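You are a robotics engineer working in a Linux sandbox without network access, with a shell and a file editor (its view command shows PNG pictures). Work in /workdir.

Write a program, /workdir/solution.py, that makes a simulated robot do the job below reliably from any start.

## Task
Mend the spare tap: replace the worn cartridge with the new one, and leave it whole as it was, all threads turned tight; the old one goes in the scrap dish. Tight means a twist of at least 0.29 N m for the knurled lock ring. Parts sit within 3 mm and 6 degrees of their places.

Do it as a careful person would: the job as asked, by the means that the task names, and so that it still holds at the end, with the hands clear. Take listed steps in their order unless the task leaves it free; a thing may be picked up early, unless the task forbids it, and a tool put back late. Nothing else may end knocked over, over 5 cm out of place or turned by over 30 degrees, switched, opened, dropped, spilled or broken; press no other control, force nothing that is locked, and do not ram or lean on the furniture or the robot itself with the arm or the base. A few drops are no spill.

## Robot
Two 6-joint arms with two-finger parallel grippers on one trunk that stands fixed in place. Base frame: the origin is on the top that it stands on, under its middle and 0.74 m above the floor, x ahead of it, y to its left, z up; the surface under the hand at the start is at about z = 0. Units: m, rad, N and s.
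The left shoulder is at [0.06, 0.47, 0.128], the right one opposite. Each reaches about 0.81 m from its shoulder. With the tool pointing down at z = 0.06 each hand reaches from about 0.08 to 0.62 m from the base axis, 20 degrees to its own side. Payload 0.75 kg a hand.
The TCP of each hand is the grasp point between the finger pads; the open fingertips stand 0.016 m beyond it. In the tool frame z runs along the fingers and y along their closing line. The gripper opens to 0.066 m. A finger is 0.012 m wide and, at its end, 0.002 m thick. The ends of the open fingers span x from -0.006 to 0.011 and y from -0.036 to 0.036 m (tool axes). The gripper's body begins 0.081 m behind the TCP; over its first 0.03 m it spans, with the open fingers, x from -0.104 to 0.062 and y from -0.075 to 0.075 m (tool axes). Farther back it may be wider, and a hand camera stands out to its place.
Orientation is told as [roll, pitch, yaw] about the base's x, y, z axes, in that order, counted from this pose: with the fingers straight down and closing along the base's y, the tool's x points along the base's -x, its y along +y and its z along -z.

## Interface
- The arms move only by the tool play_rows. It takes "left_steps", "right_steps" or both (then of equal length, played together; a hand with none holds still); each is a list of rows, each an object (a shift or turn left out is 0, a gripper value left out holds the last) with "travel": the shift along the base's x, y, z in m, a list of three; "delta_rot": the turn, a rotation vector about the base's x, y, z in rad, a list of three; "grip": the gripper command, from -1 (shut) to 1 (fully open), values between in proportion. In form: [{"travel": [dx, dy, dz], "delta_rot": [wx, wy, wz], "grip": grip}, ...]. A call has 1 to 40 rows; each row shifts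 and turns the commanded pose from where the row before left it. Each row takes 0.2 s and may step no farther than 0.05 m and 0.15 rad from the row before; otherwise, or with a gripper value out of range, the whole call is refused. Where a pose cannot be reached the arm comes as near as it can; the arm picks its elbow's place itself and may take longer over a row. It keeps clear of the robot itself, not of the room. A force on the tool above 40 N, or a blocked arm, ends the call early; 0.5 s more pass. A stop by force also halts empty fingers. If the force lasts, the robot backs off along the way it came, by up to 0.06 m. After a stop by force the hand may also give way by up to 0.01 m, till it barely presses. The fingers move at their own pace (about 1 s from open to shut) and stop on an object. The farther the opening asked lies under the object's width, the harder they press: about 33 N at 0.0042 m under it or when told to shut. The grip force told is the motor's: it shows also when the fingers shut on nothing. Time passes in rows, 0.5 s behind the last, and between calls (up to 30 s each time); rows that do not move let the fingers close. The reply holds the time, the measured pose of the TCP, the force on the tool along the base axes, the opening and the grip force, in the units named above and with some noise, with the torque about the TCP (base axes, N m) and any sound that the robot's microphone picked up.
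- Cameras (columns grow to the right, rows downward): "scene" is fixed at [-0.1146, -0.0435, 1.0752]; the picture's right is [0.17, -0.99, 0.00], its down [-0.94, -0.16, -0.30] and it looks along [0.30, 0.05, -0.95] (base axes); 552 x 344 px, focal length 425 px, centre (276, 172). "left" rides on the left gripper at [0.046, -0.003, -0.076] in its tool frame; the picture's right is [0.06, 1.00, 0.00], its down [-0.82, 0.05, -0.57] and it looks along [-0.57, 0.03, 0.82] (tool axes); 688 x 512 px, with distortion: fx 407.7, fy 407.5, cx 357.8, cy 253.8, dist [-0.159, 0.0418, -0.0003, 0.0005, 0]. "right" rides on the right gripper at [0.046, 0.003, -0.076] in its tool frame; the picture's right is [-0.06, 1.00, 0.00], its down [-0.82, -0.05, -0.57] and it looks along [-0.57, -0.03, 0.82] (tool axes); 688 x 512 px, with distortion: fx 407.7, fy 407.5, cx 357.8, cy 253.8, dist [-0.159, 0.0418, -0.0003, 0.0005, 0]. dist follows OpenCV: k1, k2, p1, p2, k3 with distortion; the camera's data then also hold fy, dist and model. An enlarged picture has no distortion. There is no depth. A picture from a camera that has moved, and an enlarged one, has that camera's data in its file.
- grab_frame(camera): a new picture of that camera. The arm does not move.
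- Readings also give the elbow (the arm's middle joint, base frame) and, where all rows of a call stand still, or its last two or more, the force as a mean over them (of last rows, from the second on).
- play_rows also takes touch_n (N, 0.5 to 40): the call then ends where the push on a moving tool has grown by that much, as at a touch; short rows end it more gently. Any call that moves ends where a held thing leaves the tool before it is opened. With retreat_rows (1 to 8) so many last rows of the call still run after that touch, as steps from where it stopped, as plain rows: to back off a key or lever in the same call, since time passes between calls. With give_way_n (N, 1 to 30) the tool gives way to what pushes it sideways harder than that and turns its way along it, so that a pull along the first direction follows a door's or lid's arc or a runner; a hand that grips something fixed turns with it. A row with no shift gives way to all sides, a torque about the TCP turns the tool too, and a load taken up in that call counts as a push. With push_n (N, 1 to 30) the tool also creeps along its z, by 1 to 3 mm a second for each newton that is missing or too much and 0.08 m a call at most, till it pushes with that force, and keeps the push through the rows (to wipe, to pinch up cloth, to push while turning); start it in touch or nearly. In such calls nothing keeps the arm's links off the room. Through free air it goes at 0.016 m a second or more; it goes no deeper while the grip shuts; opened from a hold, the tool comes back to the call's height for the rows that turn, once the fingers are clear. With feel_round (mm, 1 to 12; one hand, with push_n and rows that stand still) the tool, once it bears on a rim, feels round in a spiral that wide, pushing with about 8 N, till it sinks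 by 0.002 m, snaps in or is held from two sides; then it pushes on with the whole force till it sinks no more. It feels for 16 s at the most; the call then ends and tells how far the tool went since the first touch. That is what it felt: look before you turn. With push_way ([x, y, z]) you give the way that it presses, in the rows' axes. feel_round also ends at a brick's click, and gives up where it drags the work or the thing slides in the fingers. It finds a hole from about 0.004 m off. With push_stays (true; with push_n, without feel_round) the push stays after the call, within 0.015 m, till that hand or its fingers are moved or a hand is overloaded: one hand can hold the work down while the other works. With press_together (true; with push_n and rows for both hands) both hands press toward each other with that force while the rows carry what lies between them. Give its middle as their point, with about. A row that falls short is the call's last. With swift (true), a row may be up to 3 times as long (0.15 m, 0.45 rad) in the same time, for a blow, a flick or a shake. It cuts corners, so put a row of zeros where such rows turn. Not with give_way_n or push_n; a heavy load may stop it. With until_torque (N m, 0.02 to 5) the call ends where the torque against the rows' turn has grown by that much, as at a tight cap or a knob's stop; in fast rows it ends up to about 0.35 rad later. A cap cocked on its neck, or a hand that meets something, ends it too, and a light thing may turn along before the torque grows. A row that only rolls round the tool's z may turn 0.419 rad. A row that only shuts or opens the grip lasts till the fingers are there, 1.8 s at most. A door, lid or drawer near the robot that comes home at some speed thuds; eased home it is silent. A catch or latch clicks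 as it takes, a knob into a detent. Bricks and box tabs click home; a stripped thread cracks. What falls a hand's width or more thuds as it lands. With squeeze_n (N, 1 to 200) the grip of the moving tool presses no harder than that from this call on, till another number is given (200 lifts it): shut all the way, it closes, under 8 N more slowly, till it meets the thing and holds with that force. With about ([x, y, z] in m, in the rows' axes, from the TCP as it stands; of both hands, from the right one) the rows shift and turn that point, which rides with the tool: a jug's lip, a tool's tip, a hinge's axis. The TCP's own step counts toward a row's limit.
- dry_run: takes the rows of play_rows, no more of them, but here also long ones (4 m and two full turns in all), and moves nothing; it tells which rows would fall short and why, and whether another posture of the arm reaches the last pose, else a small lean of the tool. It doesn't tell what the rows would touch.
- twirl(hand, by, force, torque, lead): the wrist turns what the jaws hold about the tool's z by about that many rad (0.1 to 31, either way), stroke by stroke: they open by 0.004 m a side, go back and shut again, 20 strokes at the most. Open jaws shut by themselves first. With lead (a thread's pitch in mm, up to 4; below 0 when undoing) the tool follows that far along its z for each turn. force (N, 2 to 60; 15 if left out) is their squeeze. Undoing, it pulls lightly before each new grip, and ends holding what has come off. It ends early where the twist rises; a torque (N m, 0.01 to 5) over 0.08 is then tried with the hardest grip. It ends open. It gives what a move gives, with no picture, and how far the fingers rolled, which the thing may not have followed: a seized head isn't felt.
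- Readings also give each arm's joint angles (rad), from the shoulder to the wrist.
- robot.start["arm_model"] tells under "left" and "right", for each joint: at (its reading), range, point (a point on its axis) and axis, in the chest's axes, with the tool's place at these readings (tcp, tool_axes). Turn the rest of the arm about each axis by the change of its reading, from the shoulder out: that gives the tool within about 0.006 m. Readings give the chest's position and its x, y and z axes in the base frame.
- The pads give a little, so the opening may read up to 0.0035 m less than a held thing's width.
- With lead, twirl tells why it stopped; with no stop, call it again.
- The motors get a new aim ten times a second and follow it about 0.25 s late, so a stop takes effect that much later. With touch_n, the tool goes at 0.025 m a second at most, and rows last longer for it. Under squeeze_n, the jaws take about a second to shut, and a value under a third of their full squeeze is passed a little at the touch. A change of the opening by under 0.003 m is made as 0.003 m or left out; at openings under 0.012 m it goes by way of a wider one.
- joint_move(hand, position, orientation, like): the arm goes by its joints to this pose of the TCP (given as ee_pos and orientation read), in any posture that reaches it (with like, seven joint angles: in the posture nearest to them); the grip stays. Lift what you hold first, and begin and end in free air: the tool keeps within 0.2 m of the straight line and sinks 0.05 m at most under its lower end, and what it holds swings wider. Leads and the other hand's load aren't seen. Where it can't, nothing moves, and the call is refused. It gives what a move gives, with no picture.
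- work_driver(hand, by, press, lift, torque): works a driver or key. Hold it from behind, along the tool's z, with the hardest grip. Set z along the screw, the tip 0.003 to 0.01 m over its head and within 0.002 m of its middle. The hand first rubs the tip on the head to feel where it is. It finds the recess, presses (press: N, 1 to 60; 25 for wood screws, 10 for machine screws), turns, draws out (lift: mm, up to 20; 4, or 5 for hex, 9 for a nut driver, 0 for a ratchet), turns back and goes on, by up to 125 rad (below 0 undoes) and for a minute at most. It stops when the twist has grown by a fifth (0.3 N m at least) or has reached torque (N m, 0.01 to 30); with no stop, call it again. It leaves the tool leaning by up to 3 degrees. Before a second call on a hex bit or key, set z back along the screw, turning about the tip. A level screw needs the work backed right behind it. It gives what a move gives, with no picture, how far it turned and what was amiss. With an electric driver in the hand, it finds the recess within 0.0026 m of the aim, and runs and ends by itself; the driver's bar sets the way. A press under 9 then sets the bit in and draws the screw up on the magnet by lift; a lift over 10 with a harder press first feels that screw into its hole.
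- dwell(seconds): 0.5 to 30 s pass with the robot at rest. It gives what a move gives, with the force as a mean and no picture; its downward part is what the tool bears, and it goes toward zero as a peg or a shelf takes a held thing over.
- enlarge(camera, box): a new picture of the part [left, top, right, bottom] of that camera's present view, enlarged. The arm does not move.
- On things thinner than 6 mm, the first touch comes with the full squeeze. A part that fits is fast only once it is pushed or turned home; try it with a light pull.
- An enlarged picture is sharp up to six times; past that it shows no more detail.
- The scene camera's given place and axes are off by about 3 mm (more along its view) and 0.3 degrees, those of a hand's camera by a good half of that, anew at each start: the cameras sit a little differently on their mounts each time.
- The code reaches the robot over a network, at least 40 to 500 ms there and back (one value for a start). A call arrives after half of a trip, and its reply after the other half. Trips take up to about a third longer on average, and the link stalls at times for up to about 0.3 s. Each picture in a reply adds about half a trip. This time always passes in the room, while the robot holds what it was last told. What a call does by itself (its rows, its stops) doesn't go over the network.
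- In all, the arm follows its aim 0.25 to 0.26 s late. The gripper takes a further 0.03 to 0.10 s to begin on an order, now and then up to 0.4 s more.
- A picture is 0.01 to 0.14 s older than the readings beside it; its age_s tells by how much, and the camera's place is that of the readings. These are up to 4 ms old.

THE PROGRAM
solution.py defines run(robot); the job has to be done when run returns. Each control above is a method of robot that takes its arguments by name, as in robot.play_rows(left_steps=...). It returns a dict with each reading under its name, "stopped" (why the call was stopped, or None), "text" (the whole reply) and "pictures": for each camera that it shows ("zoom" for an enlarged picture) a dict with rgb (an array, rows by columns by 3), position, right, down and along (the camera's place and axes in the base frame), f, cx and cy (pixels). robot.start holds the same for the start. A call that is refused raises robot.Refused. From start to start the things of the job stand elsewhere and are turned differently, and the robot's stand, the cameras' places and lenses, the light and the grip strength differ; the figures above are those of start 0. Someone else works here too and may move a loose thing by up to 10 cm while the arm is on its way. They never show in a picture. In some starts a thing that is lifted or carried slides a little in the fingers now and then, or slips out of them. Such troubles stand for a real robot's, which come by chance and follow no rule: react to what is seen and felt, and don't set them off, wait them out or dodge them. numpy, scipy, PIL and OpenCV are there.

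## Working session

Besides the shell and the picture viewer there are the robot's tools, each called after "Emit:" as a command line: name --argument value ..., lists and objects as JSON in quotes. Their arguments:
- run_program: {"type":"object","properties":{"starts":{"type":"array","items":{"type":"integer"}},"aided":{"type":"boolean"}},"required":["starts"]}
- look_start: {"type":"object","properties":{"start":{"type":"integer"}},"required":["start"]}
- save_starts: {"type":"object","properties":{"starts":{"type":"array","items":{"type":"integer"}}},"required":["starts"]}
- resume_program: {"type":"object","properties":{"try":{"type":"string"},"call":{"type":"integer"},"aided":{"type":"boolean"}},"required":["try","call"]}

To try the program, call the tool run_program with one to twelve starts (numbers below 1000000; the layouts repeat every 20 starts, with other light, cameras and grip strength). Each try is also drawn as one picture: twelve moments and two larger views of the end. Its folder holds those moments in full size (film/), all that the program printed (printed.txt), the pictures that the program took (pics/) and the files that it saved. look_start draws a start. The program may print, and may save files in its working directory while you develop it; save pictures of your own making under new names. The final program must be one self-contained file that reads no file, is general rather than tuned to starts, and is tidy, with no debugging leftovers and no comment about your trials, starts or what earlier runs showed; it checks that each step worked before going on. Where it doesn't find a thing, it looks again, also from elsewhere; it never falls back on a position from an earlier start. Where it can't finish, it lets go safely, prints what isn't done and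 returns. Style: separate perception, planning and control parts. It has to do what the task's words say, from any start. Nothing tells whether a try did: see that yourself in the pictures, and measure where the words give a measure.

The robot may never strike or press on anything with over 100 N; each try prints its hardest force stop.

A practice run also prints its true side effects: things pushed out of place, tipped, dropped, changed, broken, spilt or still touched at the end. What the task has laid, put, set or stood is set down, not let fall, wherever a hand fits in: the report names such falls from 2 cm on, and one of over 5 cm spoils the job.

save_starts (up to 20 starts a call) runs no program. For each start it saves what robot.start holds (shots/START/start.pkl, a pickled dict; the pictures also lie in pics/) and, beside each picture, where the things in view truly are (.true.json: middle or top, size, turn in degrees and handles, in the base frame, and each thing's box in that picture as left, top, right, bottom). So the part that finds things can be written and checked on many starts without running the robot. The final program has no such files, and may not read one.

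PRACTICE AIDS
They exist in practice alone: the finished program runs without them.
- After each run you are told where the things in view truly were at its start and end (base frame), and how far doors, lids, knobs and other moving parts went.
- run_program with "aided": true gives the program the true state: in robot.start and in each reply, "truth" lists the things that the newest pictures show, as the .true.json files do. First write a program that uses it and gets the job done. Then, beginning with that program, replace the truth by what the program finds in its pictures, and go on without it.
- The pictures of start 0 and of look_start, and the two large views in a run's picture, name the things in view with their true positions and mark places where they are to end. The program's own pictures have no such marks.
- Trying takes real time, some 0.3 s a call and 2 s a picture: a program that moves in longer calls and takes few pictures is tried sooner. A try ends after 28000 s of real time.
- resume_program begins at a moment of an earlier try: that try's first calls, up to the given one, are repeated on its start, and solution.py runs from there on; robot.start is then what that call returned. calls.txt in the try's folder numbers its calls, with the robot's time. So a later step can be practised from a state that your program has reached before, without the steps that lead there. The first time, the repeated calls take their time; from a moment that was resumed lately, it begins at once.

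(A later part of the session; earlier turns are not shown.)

```bash
cd /workdir && cat src/00_head.py src/10_model.py src/22_shape.py src/23_parts.py
```

```text
"""Replace the cartridge of the spare tap.

The tap is taken apart from the top down, the cartridges are swapped and the
parts go back on in the order of the leaflet.

All places are given in the bench frame: its origin lies on the table under the
tap's axis, x points to the tap's back plate, y along the board to the pegs, z up.
"""
import collections
import contextlib
import copy
import functools
import itertools
from dataclasses import dataclass, replace

import cv2
import numpy as np
from scipy.spatial import ConvexHull
from scipy.spatial.distance import cdist
from scipy.spatial.transform import Rotation

MM = 0.001
DEG = np.pi / 180
UP = np.array([0.0, 0.0, 1.0])
FINGERS_DOWN = np.diag([-1.0, 1.0, -1.0])


class Failure(Exception):
    """A step that cannot be finished."""


class Setback(Exception):
    """A step that went wrong and can be tried again."""


# =============================================================================
# Geometry
# =============================================================================

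def mm(*values):
    return np.array(values, float) * MM


def unit(vectors):
    return vectors / (np.linalg.norm(vectors, axis=-1, keepdims=True) + 1e-12)


def level_distance(a, b):
    return np.linalg.norm((a - b)[..., :2], axis=-1)


def turn(rotvec):
    return cv2.Rodrigues(np.array(rotvec, float))[0]


def rotvec_of(matrix):
    return Rotation.from_matrix(matrix).as_rotvec()


def wrap(angle, period=2 * np.pi):
    return (angle + period / 2) % period - period / 2


@dataclass
class Pose:
    """A place p and the axes R (as columns) of a frame."""
    p: np.ndarray
    R: np.ndarray

    def __matmul__(self, other):
        return Pose(self.p + self.R @ other.p, self.R @ other.R)

    def inverse(self):
        return Pose(-self.R.T @ self.p, self.R.T)

    def apply(self, points):
        return np.asarray(points) @ self.R.T + self.p

    def moved(self, twist):
        """Shifted by twist[:3] and turned about its own place by twist[3:]."""
        return Pose(self.p + twist[:3], turn(twist[3:]) @ self.R)

    def shifted(self, shift):
        return Pose(self.p + shift, self.R)

    def twist_to(self, other):
        return np.r_[other.p - self.p, rotvec_of(other.R @ self.R.T)]

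    def distance_to(self, other, lever, upward=1.0):
        """How far another pose is, where a turn counts as its way on a lever, and height only in part."""
        return np.linalg.norm(self.twist_to(other) * [1, 1, upward, lever, lever, lever])

    def angle_to(self, other):
        return np.linalg.norm(self.twist_to(other)[3:])

    def raised_to(self, height):
        return Pose(np.r_[self.p[:2], height], self.R)

    def turned(self, angle):
        """Turned about the upright through its own place."""
        return Pose(self.p, turn(angle * UP) @ self.R)

    @property
    def yaw(self):
        return np.arctan2(-self.R[0, 1], self.R[1, 1])

    @property
    def tilt(self):
        """The angle between its z and the upright."""
        return np.arccos(np.clip(self.R[2, 2], -1, 1))


ORIGIN = Pose(np.zeros(3), np.eye(3))


def upright(place, yaw=0.0):
    return Pose(np.array(place, float), turn(yaw * UP))


def swing(angle):
    """A turn about y, the line along which the fingers close."""
    return ORIGIN.moved(np.array([0, 0, 0, 0, angle, 0]))


def tool_pose(place, yaw):
    """The tool at a place with its fingers straight down."""
    return Pose(np.array(place, float), turn(yaw * UP) @ FINGERS_DOWN)


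def lattice(reach, step):
    """Level shifts on a square grid."""
    ticks = np.arange(-round(reach / step), round(reach / step) + 1) * step
    return np.stack(np.meshgrid(ticks, ticks, [0.0]), -1).reshape(-1, 3)


def spins(period, step):
    """Turns about the upright, a step apart, that fill a period."""
    return [turn(angle * UP) for angle in np.arange(0, period - 1e-6 if period else step, step)]


# =============================================================================
# Models of the bench and the robot
# =============================================================================

BOARD_TOP = 9 * MM
BOARD_X, BOARD_Y = mm(-115.1, 84.8), 335.4 * MM
PLATE_X, PLATE_Y, PLATE_TOP = mm(-55.1, 70), 109.5 * MM, 16.4 * MM
WALL_FRONT, WALL_TOP = 64.6 * MM, 108.6 * MM
BODY_DOTS = {"red": mm(12, 60, 86.9), "blue": mm(12, -60, 86.9)}

# A finger at full opening, in the tool frame: three edges at its tip with their free sides.
FULL_OPENING = 66 * MM
FINGER_REACH = 16 * MM
PINCH = 9 * MM    # how far beyond the TCP the pads pinch
FINGER_EDGES = ((mm(8.15, 34.5, 16.1), mm(10.55, 39.8, 4.1), (1, 0, 1)),
                (mm(6.7, 33, 16.1), mm(-1.9, 33, 16.1), (0, -1, 0)),
                (mm(-1.9, 33, 16.1), mm(-8.7, 34.8, -4.9), (-0.3, -1, 0)))
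# Corners of two convex pieces that cover a finger and its carriage in the hand's picture.
FINGER_HULLS = (mm((8, 33, 17), (8, 36, 17), (-3, 33, 17), (-22, 34, -40), (20, 66, -44), (0, 66, -44)),
                mm((20, 37, -44), (20, 66, -44), (-22, 34, -40), (10, 66, -62), (-22, 34, -62)))
# Cuts through a finger: z, then from and to which x, and from and to which y beyond half the opening.
FINGER_CUTS = mm((-75, -20, 20, 8, 28), (-50, -26, 28, 6, 28), (-5, -9, 12, 2, 10), (16, -3, 8, 0, 2))
# The gripper's rail, camera, motor, bracket and wrist: from and to which x, y and z.
HAND_BOXES = mm(((-21, 21), (-77, 77), (-100, -75)), ((20, 62), (-12, 12), (-95, -72)),
                ((-40, 14), (-30, 30), (-137, -100)), ((-112, -40), (-26, 26), (-138, -97)),
                ((-37, 37), (-37, 37), (-230, -137)))
GAZE = np.array([-0.57, 0.0, 0.82])    # where a hand's camera looks, in the tool's axes
STEEP = 0.45    # the least downward part of that at which its picture shows the bench well

JOINTS = [0, 1, 3, 4, 5, 6]
STIFFNESS = np.array([150.0, 300.0, 300.0, 40.0, 70.0, 20.0])    # N m / rad
SWING_LIMIT = 1.338    # past this angle of the first joint the arm meets the robot's body
ELBOW_ROOM = 85 * MM    # how far the left elbow may stand out past its shoulder, toward the room's wall


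def ground_under(places):
    """The height of the stand's plate, the board or the table at each place."""
    x, y = places[..., 0], abs(places[..., 1])
    return np.select([(x > PLATE_X[0]) & (x < PLATE_X[1]) & (y < PLATE_Y),
                      (x > BOARD_X[0]) & (x < BOARD_X[1]) & (y < BOARD_Y)], [PLATE_TOP, BOARD_TOP], 0.0)


def surroundings(places):
    """The height to stay above at each place, for the leaflet behind the board and the basket beside it."""
    x, y = places[..., 0], places[..., 1]
    leaflet = np.clip((x - 100 * MM) / np.tan(20 * DEG), 0, 265 * MM) * (abs(y) < 305 * MM)
    return np.maximum(leaflet, 100 * MM * (y < -385 * MM) * (x > 40 * MM))


class Chain:
    """An arm's kinematics as the robot reckons them."""

    def __init__(self, start, side):
        model = start["arm_model"][side]
        chest = Pose(np.array(start["chest position"]), np.array(start["chest axes"], float).T)
        self.at = np.array(model["at"])[JOINTS]
        self.limits = np.array(model["range"])[JOINTS]
        self.points = chest.apply(np.array(model["point"])[JOINTS])
        self.axes = unit(np.array(model["axis"])[JOINTS] @ chest.R.T)
        u, _, vt = np.linalg.svd(np.array(model["tool_axes"]).T)
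        self.tool = chest @ Pose(np.array(model["tcp"]), u @ vt)

    def forward(self, q):
        """The tool's pose and its Jacobian."""
        link, points, axes = ORIGIN, [], []
        for point, axis, angle in zip(self.points, self.axes, q - self.at):
            points.append(link.apply(point))
            axes.append(link.R @ axis)
            rotation = turn(axis * angle)
            link = link @ Pose(point - rotation @ point, rotation)
        pose = link @ self.tool
        return pose, np.hstack([np.cross(axes, pose.p - np.array(points)), axes]).T


def levers(q):
    """How far the upper arm and the forearm each reach out level."""
    return 0.3 * np.sin(q[1]) + 0.06 * np.cos(q[1]), 0.3 * np.sin(q[1] + q[2])


# =============================================================================
# Perception: the parts
# =============================================================================

class Solid:
    """A cylinder or a cut-off cone between two points, with one radius or two; all are given in mm."""

    def __init__(self, start, end, *radii):
        self.ends, self.radii = mm(start, end), mm(radii[0], radii[-1])
        self.length = np.linalg.norm(self.ends[1] - self.ends[0])
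        self.axis = unit(self.ends[1] - self.ends[0])

    def split(self, vectors):
        """The vectors' lengths along the axis, and their parts across it."""
        along = vectors @ self.axis
        return along, vectors - np.multiply.outer(along, self.axis)

    def hides(self, points, eye, margin):
        (height, out), (rise, way) = self.split(points - self.ends[0]), self.split(eye - points + 1e-9)
        enter, leave = np.sort((np.array([[-margin], [self.length + margin]]) - height) / rise, axis=0).clip(0, 1)
        closest = np.clip(-(out * way).sum(1) / (way * way).sum(1), enter, leave)
        return (leave > enter) & (np.linalg.norm(out + closest[:, None] * way, axis=1) < self.radii.min() + margin)

    def flanks(self, eye):
        """The two lines along which its side turns away from eye."""
        height, out = self.split(eye - self.ends[0])
        cosine = (self.radii[0] + (self.radii[1] - self.radii[0]) * height / self.length) / np.linalg.norm(out)
        normals = [turn(side * np.arccos(cosine) * self.axis) @ unit(out) for side in (1, -1) if abs(cosine) < 1]
        return [Edges.line(*self.ends + np.outer(self.radii, n), n, int(self.length * 400) + 1) for n in normals]

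    def points(self, step):
        """Points that fill it, about step apart."""
        def shares(length):
            return np.linspace(0, 1, int(length / step) + 2)

        spoke = unit(np.cross(self.axis, (1.0, 0.01, 0.0)))
        spokes = [turn(2 * np.pi * share * self.axis) @ spoke for share in shares(2 * np.pi * self.radii.max())]
        disc = np.multiply.outer(shares(self.radii.max()), spokes).reshape(-1, 3)
        return np.vstack([self.ends[0] + share * self.length * self.axis + np.interp(share, (0, 1), self.radii) * disc
                          for share in shares(self.length)])


class Shape:
    """A thing's look in its own frame: z is its axis, the origin lies at its foot.

    Its solids hide what lies behind them. rims are circles (radius, height) and lines
    pairs of points that show as edges; low_rims show only from the side or from below.
    dots are coloured spots, paint is a colour with points that have it, and lugs are
    more such points that tell the part from itself turned crosswise. period is the turn
    after which it looks the same, 0 for a round part. rests are the ways in which it lies
    still: its direction that then points down, and the lean from which it settles so.
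    """

    def __init__(self, solids=(), rims=(), lines=(), low_rims=(), dots=None, paint=None, lugs=None, period=0.0,
                 rests=(((0, 0, -1), 0),)):
        self.solids, self.dots, self.paint, self.lugs, self.period = solids, dots or {}, paint, lugs, period
        self.downs, self.leeways = unit(np.array([down for down, _ in rests])), np.radians([lean for _, lean in rests])
        rims, self.low_rims = ([Edges.circle(radius, height, int(radius * 2400) + 12) for radius, height in circles]
                               for circles in (rims, low_rims))
        lines = [Edges.line(a, b, np.cross(b - a, (0.1, 0.2, 1)), int(np.linalg.norm(b - a) * 400) + 2)
                 for a, b in lines]
        self.edges = Edges.join(rims + lines) if rims or lines else None
        self.points = np.vstack([solid.points(3 * MM) for solid in solids] + [line.points for line in lines])
        self.corners = self.points[ConvexHull(self.points, qhull_options="Qt").vertices]
        self.middle = (self.points.min(0) + self.points.max(0)) * UP / 2

    def hides(self, points, pose, eye, margin=-0.3 * MM):
        """Which points lie in or behind the solids, grown by margin, when the shape is at pose."""
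        back, blocked = pose.inverse(), np.zeros(len(points), bool)
        for solid in self.solids:
            blocked |= solid.hides(back.apply(points), back.apply(eye), margin)
        return blocked

    def edges_from(self, pose, eye):
        """The edges that face eye when the shape is at pose."""
        eye = pose.inverse().apply(eye)
        if unit(eye)[2] > 0.55:
            return self.edges[~self.hides(self.edges.points, ORIGIN, eye)]
        flanks = Edges.join([self.edges[:0]] + [flank for solid in self.solids for flank in solid.flanks(eye)])
        edges = Edges.join([flanks[~self.hides(2 * flanks.points - eye, ORIGIN, eye)], *self.low_rims, self.edges])
        edges = edges[~self.hides(edges.points, ORIGIN, eye)]
        sights = edges.points - eye
        sights *= np.linalg.norm(eye) / np.linalg.norm(sights, axis=1, keepdims=True)
        return edges[~np.tril(cdist(sights, sights) < 1.3 * MM, -1).any(1)]

    def dots_from(self, picture, pose, others):
        """The dots, if they show."""
        top = pose.apply([2 * self.middle])
        if self.dots and unit(picture.pose.p - top) @ pose.R[:, 2] > 0.25 and picture.shows(picture.project(top)):
            return {} if covered(top, picture.pose.p, others) else self.dots
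        return {}

    def seen(self, picture, pose, others):
        """The edges that show when the part is at pose among other (shape, pose) pairs."""
        edges = self.edges_from(pose, picture.pose.p)
        points = pose.apply(edges.points)
        return edges[picture.shows(picture.project(points)) & ~covered(points, picture.pose.p, others)]

    def has_colour(self, picture, places, axes):
        """The share of the paint's points that have its colour, for each of many places."""
        if self.paint is None:
            return np.ones(len(places))
        colour, points = self.paint
        pixels = picture.project(points @ axes.T + places[:, None])
        shown = picture.shows(pixels)
        return ((sample(picture.colour(colour), pixels) > 1) & shown).sum(1) / np.maximum(shown.sum(1), 1)

    def lugs_shown(self, picture, pose):
        """How many more of the lugs' points in sight have the paint's colour than not."""
        points = pose.apply(self.lugs)
        pixels = picture.project(points)
        in_sight = picture.shows(pixels) & ~self.hides(points, pose, picture.pose.p, 0.0)
        return np.sign(sample(picture.colour(self.paint[0]), pixels) - 1) @ in_sight

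    def nearest_rest(self, downs):
        """For each of its directions that might point down, the nearest rest and the angle to that."""
        if self.period < 2 * np.pi:
            downs = np.stack([np.hypot(downs[:, 0], downs[:, 1]), 0 * downs[:, 1], downs[:, 2]], 1)
        angles = np.arccos(np.clip(downs @ self.downs.T, -1, 1))
        return angles.argmin(1), angles.min(1)

    def on_ground(self, axes):
        """Its pose with these axes when it touches the level 0 with its middle over the origin."""
        return Pose(np.r_[-(axes @ self.middle)[:2], -(self.corners @ axes[2]).min()], axes)


def covered(points, eye, things, margin=-0.3 * MM):
    """Which points lie in or behind any of the things (shape, pose)."""
    blocked = np.zeros(len(points), bool)
    for shape, pose in things:
        blocked |= shape.hides(points, pose, eye, margin)
    return blocked


@dataclass
class Sighting:
    """Where a part was seen, how much of what should show of it was found, and how many full views that makes."""
    pose: Pose = None
    share: float = 0.0
    views: float = 0.0

    def merit(self, views):
        return self.share * min(self.views / views, 1.0)


DOT_WORTH = 6     # as evidence of a part, each coordinate of a dot counts for so many points of its edges
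DOT_WEIGHT = 60   # and for so many in finding its pose, since edges on chrome may be mere reflections


def match_shape(picture, shape, pose, others, reach):
    """A shape's points that are found in a picture, their pixels and normals, which of them are dots,
    and the worth of all that should have been found."""
    edges = shape.seen(picture, pose, others)
    found, pixels, normals = edges.placed(pose).match(picture, picture.rgb, reach, 10)
    points, expected = edges.points[found], len(edges)
    for colour, spot in shape.dots_from(picture, pose, others).items():
        expected += 2 * DOT_WORTH
        if (dot := picture.dot_near(colour, pose.apply(spot), 2 * reach)) is not None:
            points, pixels = np.vstack([points, spot, spot]), np.vstack([pixels, dot, dot])
            normals = np.vstack([normals, np.eye(2)])
    return points, pixels, normals, np.arange(len(points)) >= found.sum(), expected


def refine_shape(pictures, shape, pose, freedoms, others, reaches=(10, 6, 3, 2, 2)):
    """Moves a shape by its freedoms (twists, each one standard deviation long) till it fits the pictures."""
    x = np.zeros(len(freedoms))
    for reach in reaches:
        matches = [match_shape(picture, shape, pose.moved(x @ freedoms), others, reach) for picture in pictures]
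        dots, expected = np.concatenate([match[-2] for match in matches]), sum(match[-1] for match in matches)
        if expected < 15:
            return Sighting(pose)

        def residual(step):
            place = pose.moved(step @ freedoms)
            return np.concatenate([((picture.project(place.apply(points)) - pixels) * normals).sum(1)
                                   for picture, (points, pixels, normals, *_) in zip(pictures, matches)])

        x, _ = robust_fit(residual, x, np.eye(len(x)), reach / 3, np.where(dots, DOT_WEIGHT, 1))
    place = pose.moved(x @ freedoms)
    coloured = max(shape.has_colour(picture, place.p[None], place.R)[0] for picture in pictures) > 0.3
    views = sum(match[-1] / len(shape.edges_from(place, picture.pose.p)) for picture, match in zip(pictures, matches))
    return Sighting(place, coloured * np.where(dots, DOT_WORTH, 1) @ (abs(residual(x)) < 1.0) / expected, views)


def score_places(picture, shape, places, axes, blur):
    """How well the shape's edges follow those of the picture, for each of many nearby places."""
    middle = Pose(places.mean(0), axes)
    edges = shape.edges_from(middle, picture.pose.p)[::2]
    pixels = picture.project(edges.points @ axes.T + places[:, None])
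    edges = edges.placed(middle)
    x, y = picture.normals(edges.points, edges.tangents, edges.outward)[1].T
    grain, shown = sample(picture.grain(blur), pixels), picture.shows(pixels)
    scores = ((grain[..., 0] * (x * x - y * y) + grain[..., 1] * 2 * x * y) * shown).sum(1)
    scores /= np.maximum(shown.sum(1), 0.75 * len(edges))
    for colour, spot in shape.dots_from(picture, middle, []).items():
        misses = np.linalg.norm(picture.project(axes @ spot + places)[:, None] - picture.dots(colour), axis=2)
        scores += 0.3 * np.exp(-0.5 * (misses.min(1, initial=1e3) / (3 * blur)) ** 2)
    return scores


def likely_poses(picture, shape, guesses, step):
    """The few poses that suit a picture best, from guesses: pairs of axes and of places about step apart."""
    ranked, each = [], np.clip(20 // len(guesses), 1, 4)
    for axes, places in guesses:
        places = places[picture.shows(picture.project(places), -60, masked=False)]
        places = places[shape.has_colour(picture, places, axes) > 0.25]
        if len(places):
            blur = 0.5 * step * picture.focal[0] / np.linalg.norm(places.mean(0) - picture.pose.p)
            scores = score_places(picture, shape, places, axes, int(np.clip(round(blur), 1, 8)))
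            ranked += [(scores[i], Pose(places[i], axes)) for i in np.argsort(-scores)[:each]]
    return [pose for _, pose in sorted(ranked, key=lambda entry: -entry[0])[:8]]


def best_fit(pictures, shape, poses, freedoms, others, views=0.5):
    """The best sighting that any of the poses leads to, where so many full views of the part are asked for."""
    fits = [refine_shape(pictures, shape, pose, freedoms, others) for pose in poses]
    best = max(fits, key=lambda fit: fit.merit(views), default=Sighting())
    if shape.lugs is not None and best.share and best.pose.tilt < 45 * DEG:
        crosswise = best.pose @ upright((0, 0, 0), np.pi / 2)
        if sum(shape.lugs_shown(picture, crosswise) - shape.lugs_shown(picture, best.pose) for picture in pictures) > 0:
            return refine_shape(pictures, shape, crosswise, freedoms, others, (6, 3, 2, 2))
    return best


def lying_poses(picture, shape, down, around, reach, others):
    """Likely poses of a part that lies with its direction down on the ground, within reach of a place."""
    tiles = [around * [1, 1, 0] + tile + lattice(48 * MM, 4 * MM) for tile in lattice(reach, 100 * MM)]
    for tile in tiles:
        tile[:, 2] = ground_under(tile)
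    tiles = [tile[~covered(tile + shape.middle, picture.pose.p, others) & (surroundings(tile) == 0)] for tile in tiles]
    lying = shape.on_ground(Rotation.align_vectors([-UP], [down])[0].as_matrix())
    turns = spins(shape.period if abs(down[2]) == 1 else 2 * np.pi, 12 * DEG)
    guesses = [(spin @ lying.R, tile + spin @ lying.p) for spin in turns for tile in tiles]
    return likely_poses(picture, shape, guesses, 4 * MM)


def threaded_poses(picture, shape, foot):
    """Likely poses of a part that is caught on an upright pin, anywhere from foot to 45 mm above it."""
    level = foot + shape.middle + lattice(6 * MM, 3 * MM)
    middles = np.vstack([level + mm(0, 0, rise) for rise in range(0, 46, 4)])
    leans = [turn(lean) for lean in lattice(24 * DEG, 12 * DEG) if np.linalg.norm(lean) < 28 * DEG]
    guesses = [(lean @ spin, middles - lean @ shape.middle) for lean in leans for spin in spins(shape.period, 12 * DEG)]
    return likely_poses(picture, shape, guesses, 3 * MM)


STANDING = np.diag([3 * MM, 3 * MM, 0.3 * MM, 0.3 * DEG, 0.3 * DEG, 5 * DEG])
LOOSE = np.diag([3 * MM, 3 * MM, 2 * MM, 4 * DEG, 4 * DEG, 5 * DEG])
HANGING = np.diag([0.3 * MM, 0.5 * MM, 2 * MM, 0.5 * DEG, 2 * DEG, 2 * DEG])    # in the tool's axes, about the pads


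def find_near(picture, shape, guess, others):
    """The sighting of a part that lies within a few millimetres of guess."""
    turns = np.arange(-10, 11, 5) * DEG if shape.period else [0.0]
    guesses = [(guess.turned(angle).R, guess.p + lattice(6 * MM, 1.5 * MM)) for angle in turns]
    return best_fit([picture], shape, likely_poses(picture, shape, guesses, 1.5 * MM), STANDING, others)


def find_standing(picture, shape, around, reach, others):
    """The sighting of a part that stands on its foot within reach of a place."""
    poses = lying_poses(picture, shape, -UP, around, reach, others)
    return best_fit([picture], shape, poses, STANDING * [1, 1, 5, 1, 1, 2], others)


def find_fallen(pictures, shape, poses, seat, others):
    """The sighting of a part that may lie in any way; adds the newest picture's likely poses to poses."""
    picture = pictures[-1]
    for down in shape.downs:
        poses += lying_poses(picture, shape, down, picture.pose.apply(150 * MM * UP), 200 * MM, others)
    poses += threaded_poses(picture, shape, seat)
    return best_fit(pictures, shape, poses, LOOSE, others, 1.7)


def find_held(picture, shape, tool, hold, others):
    """The sighting of a part that was taken at hold in the tool's frame and may have slid since."""
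    pads = tool @ upright(PINCH * UP)
    freedoms = HANGING @ np.kron(np.eye(2), tool.R.T)
    freedoms[:, :3] += np.cross(freedoms[:, 3:], (tool @ hold).p - pads.p)
    best = refine_shape([picture], shape, tool @ hold, freedoms, others, (8, 5, 3, 2, 2))
    if best.share < 0.7:
        slides = mm(*itertools.product((-1, 0, 1), [0], range(-3, 13))) @ tool.R.T
        swung = [pads @ swing(angle * DEG) @ hold.shifted(-PINCH * UP) for angle in range(-30, 31, 3)]
        poses = likely_poses(picture, shape, [(pose.R, pose.p + slides) for pose in swung], 2 * MM)
        slid = best_fit([picture], shape, poses, freedoms, others)
        if slid.share > best.share + 0.1:
            return slid
    return best


def lathe(*outline):
    """The solids of a turned body, from points (radius, height) of its outline in mm."""
    return [Solid((0, 0, low), (0, 0, high), r, s) for (r, low), (s, high) in zip(outline, outline[1:]) if high > low]


def ring_of(radius, height):
    return Edges.circle(radius * MM, height * MM, 8).points


def square(half, height, gap=0.0):
    """The four sides of a level square, each short of the corners by gap."""
    return [mm((half, gap - half, height), (half, half - gap, height)) @ spin.T for spin in spins(2 * np.pi, np.pi / 2)]


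def cartridge_shape(**colours):
    lug = mm((17.6, -3, 29), (20.4, -3, 29), (20.4, 3, 29), (17.6, 3, 29))
    lugs = [lug[i:i + 2] @ turn(side * np.pi / 2 * UP).T for i in range(3) for side in (1, -1)]
    return Shape(lathe((17.5, 0), (17.5, 34.2), (10.6, 34.2), (10.6, 54.4), (5, 54.4), (5, 74.7)),
                 mm((17.5, 34.2), (10.6, 54.4), (17.5, 0), (10.7, 35)),
                 square(5, 74.7) + [mm((x, y, 55), (x, y, 74.7)) for x in (-5, 5) for y in (-5, 5)] + lugs,
                 period=np.pi, rests=((FOOT, 12), (SIDE, 15)), **colours)


FOOT, SIDE, HEAD = (0, 0, -1), (1, 0, 0), (0, 0, 1)
HANDLE_SHAPE = Shape(lathe((22, 0), (22, 10), (20.5, 19.5), (18.3, 23.3))
                     + [Solid((-21, y, 17.5), (-88.5, y, 28.3), 4.2, 3.3) for y in (-6.3, 0, 6.3)],
                     rims=mm((18.85, 23.2)), low_rims=mm((21.3, 0.5)),
                     lines=mm(((-22, -7.5, 21.6), (-86, -7.5, 31.6)), ((-22, 7.5, 21.6), (-86, 7.5, 31.6)),
                              ((-88.2, -8, 31.6), (-88.2, 8, 31.6))),
                     dots={"red": mm(-6.2, 4, 24.8), "blue": mm(-6.2, -4, 24.8)}, period=2 * np.pi,
                     rests=((FOOT, 38), ((-0.13, 0.95, 0.29), 16), ((-0.13, -0.95, 0.29), 16), (HEAD, 30)))
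DOME_SHAPE = Shape(lathe((29.6, 0), (29.6, 37.1), (27, 40)), mm((27, 40), (9, 40), (29.6, 37.1)),
                   low_rims=mm((29.6, 0), (26, 0)), paint=("grey", ring_of(18, 30)),
                   rests=((FOOT, 30), (SIDE, 18), (HEAD, 25)))
LOCK_SHAPE = Shape(lathe((26, 0), (26, 19.5), (24.85, 21)), mm((24.85, 21), (11.2, 21), (26, -0.3)),
                   low_rims=mm((23.8, 0)), paint=("yellow", ring_of(22, 12)), rests=((FOOT, 40), (SIDE, 8), (HEAD, 35)))
LIMIT_SHAPE = Shape(lathe((16, 0), (16, 9)), mm((15.85, 9), (11.8, 9), (16.1, 0.2)), low_rims=mm((11.8, 0)),
                    paint=("red", ring_of(13.8, 6)), rests=((FOOT, 45), (SIDE, 1)))
WASHER_SHAPE = Shape(lathe((18.5, 0), (18.5, 5)), mm((18.5, 5), (11.8, 5), (18.6, 0)), low_rims=mm((11.8, 0)),
                     paint=("grey", ring_of(15, 4)), rests=((FOOT, 45),))
WORN_SHAPE = cartridge_shape(paint=("olive", ring_of(14, 30)))
NEW_SHAPE = cartridge_shape(paint=("blue", ring_of(14, 30)),
                            lugs=mm(*itertools.product((-2, 0, 2), (-19.7, -19, 19, 19.7), [28.5])))
DISH_SHAPE = Shape([Solid((0, 0, 0), (0, 0, 3), 40)], lines=square(47.6, 25, 10) + square(45.5, 24.4, 10),
                   paint=("yellow", np.vstack([ring_of(30, 4), *square(43, 15, 20)])), period=np.pi / 2)
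TAP_SHAPE = Shape(lathe((31, 16), (31, 108.5), (23, 108.5), (23, 119.5))
                  + [Solid((13, -95, 66), (13, 95, 66), 22), Solid((0, 0, 38), (-38, -168, 38), 13)]
                  + [Solid((13, y, 66), (56, y, 66), 21) for y in (-75, 75)]
                  + [Solid((56, y, 66), (64, y, 66), 30) for y in (-75, 75)])
WALL_SHAPE = Shape([Solid((67.3, -109.5, 106), (67.3, 109.5, 106), 2.7)])
PEG_SHAPE = Shape([Solid((0, 0, 9), (0, 0, 28), 9), Solid((0, -18, 13), (0, 18, 13), 4.5)])
PEGS = mm((45, 215, 0), (45, 285, 0))
```

```bash
cd /workdir && cat src/35_plan.py
```

```text
# =============================================================================
# Planning
# =============================================================================

def across(height, width, step=15 * DEG, first=0.0):
    """Pinches across a part's axis: the pads' frame on the part, and what the gripper reads there."""
    return [(Pose(height * UP, spin @ turn(first * UP) @ FINGERS_DOWN), width) for spin in spins(2 * np.pi, step)]


@dataclass(frozen=True, eq=False)
class Part:
    """A thing of the job and how it is handled."""
    name: str
    shape: Shape
    seat: float = 0.0       # the height of its foot in the tap
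    entry: float = 0.0      # the height of its foot at which it may first catch on the tap
    hold: float = 0.0       # how far over its foot the TCP takes it
    width: float = 0.0      # what the gripper reads on it
    opening: float = 0.0    # with which the fingers come down over it
    facing: float = 0.0     # the tool's yaw against its own
    facet: float = 15 * DEG    # the turn from one such grip to the next
    squeeze: float = 200    # N; a hard grip on the thrust ring would pinch the cartridge too
    pinches: tuple = ()     # where else it can be taken when it has fallen

    def __repr__(self):
        return self.name


LEVER = Pose(mm(-38, 0, 20.2), turn((0, 9 * DEG, 0)) @ FINGERS_DOWN)
LEVER_PINCHES = [(LEVER @ Pose(np.zeros(3), turn((quarter * np.pi / 2, 0, 0))), width)
                 for quarter, width in enumerate(mm(19, 6, 19, 6))]
# A fallen cartridge is taken by its neck, or by its barrel, where the pads may also meet the lugs.
CARTRIDGE = dict(facing=np.pi / 2, facet=np.pi / 2, pinches=(*across(*mm(48, 19)), *across(*mm(16, 35.5))))

HANDLE = Part("handle", HANDLE_SHAPE, *mm(152, 170, 22, 43, 66), facing=-20 * DEG,
              pinches=(*across(*mm(7, 43)), *LEVER_PINCHES))
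DOME = Part("cover dome", DOME_SHAPE, *mm(109, 139, 36, 56.2, 66), pinches=(*across(*mm(17, 56.2)),))
LIMIT = Part("heat limit ring", LIMIT_SHAPE, *mm(134, 150, 17.5, 30, 48))
LOCK = Part("lock ring", LOCK_SHAPE, *mm(113, 136, 20, 49.5, 66))
WASHER = Part("thrust ring", WASHER_SHAPE, *mm(126, 150, 15.5, 36, 52), squeeze=12)
WORN = Part("worn cartridge", WORN_SHAPE, *mm(91, 126, 74.5, 9, 40), **CARTRIDGE)
NEW = Part("new cartridge", NEW_SHAPE, *mm(91, 126, 74.5, 9, 40), **CARTRIDGE)
DISH = Part("scrap dish", DISH_SHAPE)

# What covers the cartridge, from the top down, and where each part waits meanwhile.
RESTS = {HANDLE: mm(-15, 165, 9), DOME: mm(-35, 235, 9), LIMIT: mm(45, 215, 18),
         LOCK: mm(-45, 303, 9), WASHER: mm(45, 285, 18)}
SPARE_SPOTS = mm(*itertools.product(range(-80, 56, 27), range(150, 301, 25), [9]))
SNAPS = {DOME: mm(36, 40), HANDLE: mm(14, 23)}    # the opening with which the fingertips press them home, and where

DISH_FLOOR = 4 * MM
THREAD_PITCH, THREAD_LENGTH = 2 * MM, 6 * MM
STROKE_FROM, STROKE = -145 * DEG, 225 * DEG
SLOW_ROLL = 0.1    # rad a row
FREE, SEATED = 0.16, 0.23    # N m as read: a little and well over what the free thread takes
TIGHT = 0.42       # N m as read: 0.29, the wrist's own friction and a margin


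def on_tap(place):
    return place.p[2] > 60 * MM and level_distance(place.p, 0) < 35 * MM


def on_peg(place):
    return level_distance(PEGS, place.p).min() < 8 * MM


def stands(place):
    return place.tilt < 5 * DEG


def is_at(part, place, target, loose):
    """Whether a part stands at its target, or up to loose above it."""
    miss = place.p - target.p
    miss[2] -= np.clip(miss[2], 0, loose)
    turned = wrap(place.yaw - target.yaw, part.shape.period) if part.shape.period else 0.0
    return stands(place) and np.linalg.norm(miss) < 3.5 * MM and abs(turned) < 6 * DEG


def lookouts(hand):
    """Poses from which a hand's camera sees its side of the bench, from the board's end inward, and the rest."""
    spots = [(20, 325, 190), (0, 220, 210), (0, 110, 215), (-50, 170, 200), (-30, 270, 170), (110, 400, 170)]
    return [tool_pose(mm(x, hand.sign * y, z), hand.facing) for x, y, z in spots]


def box_points(ranges, step):
    ticks = [np.linspace(low, high, int((high - low) / step) + 2) for low, high in ranges]
    return np.stack(np.meshgrid(*ticks), -1).reshape(-1, 3)


def finger_cuts(depths):
    return np.stack([np.interp(depths, FINGER_CUTS[:, 0], column) for column in FINGER_CUTS.T[1:]], -1)


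@functools.cache
def hand_points(opening):
    """Points that fill the hand in the tool's frame, with a margin round its body."""
    depths = np.linspace(FINGER_CUTS[0, 0], FINGER_REACH, 20)
    finger = np.vstack([box_points((cut[:2], cut[2:] + opening / 2, (z, z)), 6 * MM)
                        for z, cut in zip(depths, finger_cuts(depths))])
    return np.vstack([finger, finger * [1, -1, 1], *(box_points(box + mm(-5, 5), 8 * MM) for box in HAND_BOXES)])


# The tool's axes for leans of up to 60 degrees, and how far each of them leans.
LEAN_ANGLES = np.array([lean for lean in lattice(60 * DEG, 5 * DEG) if np.linalg.norm(lean) < 61 * DEG])
LEANS = np.array([turn(lean) @ FINGERS_DOWN for lean in LEAN_ANGLES])
STAGE = 200    # the cost of each quarter turn that a part still needs; a degree of lean costs about 1
USUAL = 25     # the cost under which a grip is one of those that the job is done with


@functools.cache
def hand_levels(opening):
    """The height of the hand's lowest point over the TCP, for each of the leans."""
    return (hand_points(opening) @ LEANS[:, 2].T).min(0)


@dataclass(frozen=True, eq=False)
class Grip:
    """How a part is held: its pose in the tool's frame, the gripper's reading, and the opening that frees it."""
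    part: Part
    hold: Pose
    width: float
    opening: float
    oddness: float = 0.0    # the cost of its being unlike the usual grip
    doubt: float = 2.5 * DEG    # how far the part may sit askew to that, as long as the grip is only planned

    def tool_for(self, place):
        return place @ self.hold.inverse()

    def fits(self):
        """Whether the pads are the first to meet the part."""
        x, y, z = self.hold.apply(self.part.shape.points).T
        low, high, inner, _ = finger_cuts(z).T
        between = (z < FINGER_REACH + 2 * MM) & (x > low - 2 * MM) & (x < high + 2 * MM)
        return z.min() > -60 * MM and (abs(y) - inner)[between].max() < self.width / 2 + 2.5 * MM

    def ways_down(self):
        """For each lean of the tool, the cost of leaving the part on level ground so, and its fall."""
        shape, ups = self.part.shape, LEANS[:, 2]
        falls = np.maximum((self.hold.apply(shape.corners) @ ups.T).min(0) - hand_levels(self.opening) - MM, 0)
        rests, misses = shape.nearest_rest(-ups @ self.hold.R)
        risks = misses / shape.leeways[rests]
        costs = (STAGE * np.round(1 + shape.downs[rests, 2]) + 40 * risks ** 2 + 3 * falls / MM
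                 + ((LEAN_ANGLES / (10 * DEG)) ** 2).sum(1))
        return np.where((misses + self.doubt < shape.leeways[rests]) & (falls < 8 * MM), costs, 9 * STAGE), falls

    def good_ways_down(self, stages):
        """A few unlike ways down for each of the best stages: their cost, the part's axes and its fall."""
        (costs, falls), chosen = self.ways_down(), []
        for i in np.argsort(costs)[:np.sum(costs // STAGE < min(costs.min() // STAGE + stages, 3))]:
            alike = [j for j in chosen if costs[j] // STAGE == costs[i] // STAGE]
            if len(alike) < 4 and all(np.linalg.norm(LEAN_ANGLES[i] - LEAN_ANGLES[j]) > 9 * DEG for j in alike):
                chosen.append(i)
        return [(costs[i], LEANS[i] @ self.hold.R, falls[i]) for i in chosen]

    def cost(self):
        return self.oddness + self.ways_down()[0].min() if self.fits() else np.inf


@functools.cache
def grips_of(part):
    """Every pinch of a part, with the fingers coming from all round, wide open or narrowly."""
    usual, grips = across(part.hold - PINCH, part.width, part.facet, part.facing), []
    for (index, (pads, width)), pitch in itertools.product(enumerate((*usual, *part.pinches)), range(-180, 180, 10)):
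        if index < len(usual) and abs(pitch) <= 30:
            opening, oddness = part.opening, 0.15 * abs(wrap(pads.yaw - part.facing, part.shape.period or 1e-9)) / DEG
        else:
            opening, oddness = min(width + 22 * MM, FULL_OPENING), USUAL
        hold = (pads @ swing(pitch * DEG) @ upright(-PINCH * UP)).inverse()
        grips.append(Grip(part, hold, width, opening, oddness))
        if opening > width + 18 * MM:
            grips.append(Grip(part, hold, width, width + 13 * MM, oddness + 10))
    return grips


def settled(shape, pose):
    """The pose into which a part that is let go on the board tips."""
    rest = shape.downs[shape.nearest_rest(-pose.R[2:])[0][0]]
    if shape.period < 2 * np.pi:
        rest = turn(np.arctan2(-pose.R[2, 1], -pose.R[2, 0]) * UP) @ rest
    axes = Rotation.align_vectors([-UP], [pose.R @ rest])[0].as_matrix() @ pose.R
    return shape.on_ground(axes).shifted(np.r_[pose.apply(shape.middle)[:2], BOARD_TOP])


class Relief:
    """A map of how high things reach over the bench."""
    CELL, CORNER, SIZE = 2 * MM, mm(-400, -700), np.array([400, 700])

    def __init__(self, heights):
        self.heights = np.float32(heights)

    @classmethod
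    @functools.cache
    def bare(cls):
        places = cls.CORNER + cls.CELL * np.moveaxis(np.indices(cls.SIZE), 0, -1)
        return cls(np.maximum(ground_under(places), surroundings(places)))

    def cells(self, points):
        return tuple(np.clip(np.round((points[:, :2] - self.CORNER) / self.CELL), 0, self.SIZE - 1).astype(int).T)

    def grown(self, margin):
        return Relief(cv2.dilate(self.heights, np.ones(2 * [2 * round(margin / self.CELL) + 1])))

    def including(self, things, margin=CELL):
        """The map with the things (shape, pose) on it, each grown sideways by margin."""
        added = Relief(np.zeros(self.SIZE))
        for shape, pose in things:
            points = pose.apply(shape.points)
            np.maximum.at(added.heights, self.cells(points), np.float32(points[:, 2]))
        return Relief(np.maximum(self.heights, added.grown(margin).heights))

    def depth(self, points):
        """How far the points would have to rise to be clear."""
        return (self.heights[self.cells(points)] - points[:, 2]).max()


class Planner:
    """Chooses grips, places and ways that keep clear of all that is on the bench.

    A part that is lost may lie anywhere or be caught on the tap, so the ways then run higher.
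    """
    CLEARANCE, LOWEST_WAY, GRAZE = 9 * MM, 49 * MM, 1.5 * MM
    NUDGE = 100 * MM    # how far someone may have moved a loose thing

    def __init__(self, fixtures, places, lost, mishaps):
        self.places, self.mishaps, self.verdicts = places, mishaps, {}
        self.fixed = Relief.bare().including(fixtures)
        loose = [(part.shape, place) for part, place in places.items() if not on_tap(place)]
        loose += [(part.shape, upright((part.seat + 15 * MM) * UP)) for part in lost]
        heights = self.relief().grown(14 * MM).including(loose, self.NUDGE).heights
        self.airspace = Relief(np.maximum(heights, self.LOWEST_WAY * (2 if lost else 1)) + self.CLEARANCE)

    def relief(self, but=None):
        return self.fixed.including([(part.shape, place) for part, place in self.places.items() if part is not but])

    def lack(self, tool, grip=None):
        """How far a tool's pose lies under the free air, for the hand and what it may hold."""
        body = [hand_points(FULL_OPENING), hand_points(FULL_OPENING / 2), hand_points(0.0)]
        if grip:
            body.append(grip.hold.apply(grip.part.shape.points))
        return self.airspace.depth(tool.apply(np.vstack(body)))

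    def above(self, tool, grip=None):
        return tool.shifted(max(self.lack(tool, grip), 0) * UP)

    def way_out(self, tool):
        """Poses from a tool's pose back along its fingers into the free air."""
        way = [tool]
        while (lack := self.lack(way[-1])) > 0.5 * MM:
            way.append(way[-1].shifted(-min(lack, 15 * MM) * tool.R[:, 2]))
        return way

    def route(self, hand, goal):
        """Waypoints through the free air to goal."""
        start = hand.pose
        poses = [self.above(hand.between(start, goal, share), hand.grip) for share in np.linspace(0, 1, 25)]
        heights, corners = np.array([pose.p[2] for pose in poses]), [0]
        while (i := corners[-1]) < len(poses) - 1:
            corners.append(max(j for j in range(i + 1, len(poses))
                               if (np.linspace(heights[i], heights[j], j - i + 1) > heights[i:j + 1] - 2 * MM).all()))
        waypoints = [start]
        for pose in (poses[i] for i in corners):
            if min(pose.distance_to(end, 100 * MM) for end in (waypoints[-1], goal)) > 4 * MM:
                waypoints.append(pose)
        return waypoints[1:] + [goal]

    def allows(self, hand, grip, place, relief):
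        """Whether the hand can take or leave a part at a place with a grip."""
        tool, body = grip.tool_for(place), hand_points(grip.opening)
        if relief.depth(tool.apply(body)) > self.GRAZE or not hand.can_be_at(tool):
            return False
        way = self.way_out(tool)
        return (all(relief.depth(pose.apply(body)) < self.GRAZE for pose in way)
                and hand.reaches(*self.route(hand, way[-1]), tool, tool.raised_to(way[-1].p[2])))

    def awkwardness(self, hand, tool):
        """The cost of a tool's pose: for its lean, its yaw, and for things going wrong there again."""
        mishaps = sum(tool.distance_to(mishap, 70 * MM, 0.3) < 30 * MM for mishap in self.mishaps)
        lean, yaw = np.degrees([np.pi - tool.tilt, wrap(tool.yaw - hand.facing)])
        return 0.7 * lean + 0.1 * abs(yaw) + 60 * max(mishaps - 1, 0)

    def grips(self, hand, part, place, dearest=3 * STAGE):
        """The grips with which a part can be taken from a place, first those that bring it nearest to upright."""
        options, relief = [], self.relief(but=part)
        for grip in grips_of(part):
            down = grip.hold.R @ -place.R[2]
            if down[2] > np.cos(55 * DEG) and down @ GAZE > STEEP and grip.cost < dearest:
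                options.append((grip.cost + self.awkwardness(hand, grip.tool_for(place)), grip))
        options.sort(key=lambda option: option[0])
        return (grip for cost, grip in options if cost < dearest and self.allows(hand, grip, place, relief))

    def leads_on(self, hand, grip):
        """Whether the hand has room to leave a part in the best way that a grip offers."""
        key = hand, grip.width, *np.round(grip.hold.R[:, 2], 1)
        if key not in self.verdicts:
            self.verdicts[key] = grip.cost < USUAL or any(self.spare_poses(hand, grip, ORIGIN, stages=1))
        return self.verdicts[key]

    def best_grip(self, hand, part, place):
        """The grip to take a part with, or None."""
        possible = []
        for grip in itertools.islice(self.grips(hand, part, place), 12):
            if self.leads_on(hand, grip):
                return grip
            possible.append(grip)
        return next(iter(possible), None)

    def placing(self, hand, wanted):
        """The pose in which to leave what a hand holds: the wanted one if that can be, else a spare one."""
        grip, relief = hand.grip, self.relief()
        period = grip.part.shape.period
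        first = 0.0 if period else hand.facing - grip.tool_for(wanted).yaw
        targets = [wanted.turned(first + angle) for angle in np.arange(0, 2 * np.pi - 1e-6, period or 15 * DEG)]
        loose = [(part.shape, place) for part, place in self.places.items() if not on_tap(place)]
        room = Relief.bare().including(loose, 6 * MM)
        for target in sorted(targets, key=lambda pose: self.awkwardness(hand, grip.tool_for(pose))):
            if (grip.tool_for(target).tilt > 155 * DEG and room.depth(target.apply(grip.part.shape.points)) < self.GRAZE
                    and self.allows(hand, grip, target, relief)):
                return target
        targets = []
        for stage, target in itertools.islice(self.spare_poses(hand, grip, wanted, stages=3), 50):
            regrips = self.grips(hand, grip.part, settled(grip.part.shape, target), STAGE * stage or USUAL)
            if any(self.leads_on(hand, regrip) for regrip in itertools.islice(regrips, 12)):
                return target
            targets.append(target)
        if not targets:
            raise Failure(f"there is no room to set the {grip.part} down")
        return targets[0]

    def spare_options(self, hand, grip, near, stages):
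        """Poses on the board for a part in a grip, the best first, with the quarter turns left and the hand's yaw."""
        shape, here, options = grip.part.shape, hand.pose, []
        waiting = [part for part in RESTS if part is not grip.part and on_tap(self.places.get(part, ORIGIN))]
        kept_free = Relief.bare().including([(part.shape, upright(RESTS[part])) for part in waiting], 15 * MM)
        for (cost, axes, fall), yaw in itertools.product(grip.good_ways_down(stages), range(0, 360, 30)):
            pose = shape.on_ground(turn(yaw * DEG * UP) @ axes).shifted(fall * UP)
            tool = grip.tool_for(pose)
            effort = cost + 0.3 * self.awkwardness(hand, tool) + 3 * here.angle_to(tool)
            for spot in SPARE_SPOTS * [1, hand.sign, 1]:
                way = np.linalg.norm(spot - near.p) + 0.3 * np.linalg.norm(spot - here.p)
                in_the_way = kept_free.depth(pose.apply(shape.corners) + spot) > self.GRAZE
                options.append((effort + way / (10 * MM) + 20 * in_the_way, cost // STAGE, yaw, pose.shifted(spot)))
        return [option[1:] for option in sorted(options, key=lambda option: option[0])]

    def spare_poses(self, hand, grip, near, stages):
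        """Those of the spare options for which there is room, a few for each yaw."""
        shape, relief, found = grip.part.shape, self.relief(but=grip.part), collections.Counter()
        room = relief.grown(10 * MM)
        for stage, yaw, target in self.spare_options(hand, grip, near, stages):
            if (found[stage, yaw] < 3 and room.depth(target.apply(shape.points)) < self.GRAZE
                    and room.depth(settled(shape, target).apply(shape.points)) < self.GRAZE
                    and self.allows(hand, grip, target, relief)):
                found[stage, yaw] += 1
                yield stage, target
```

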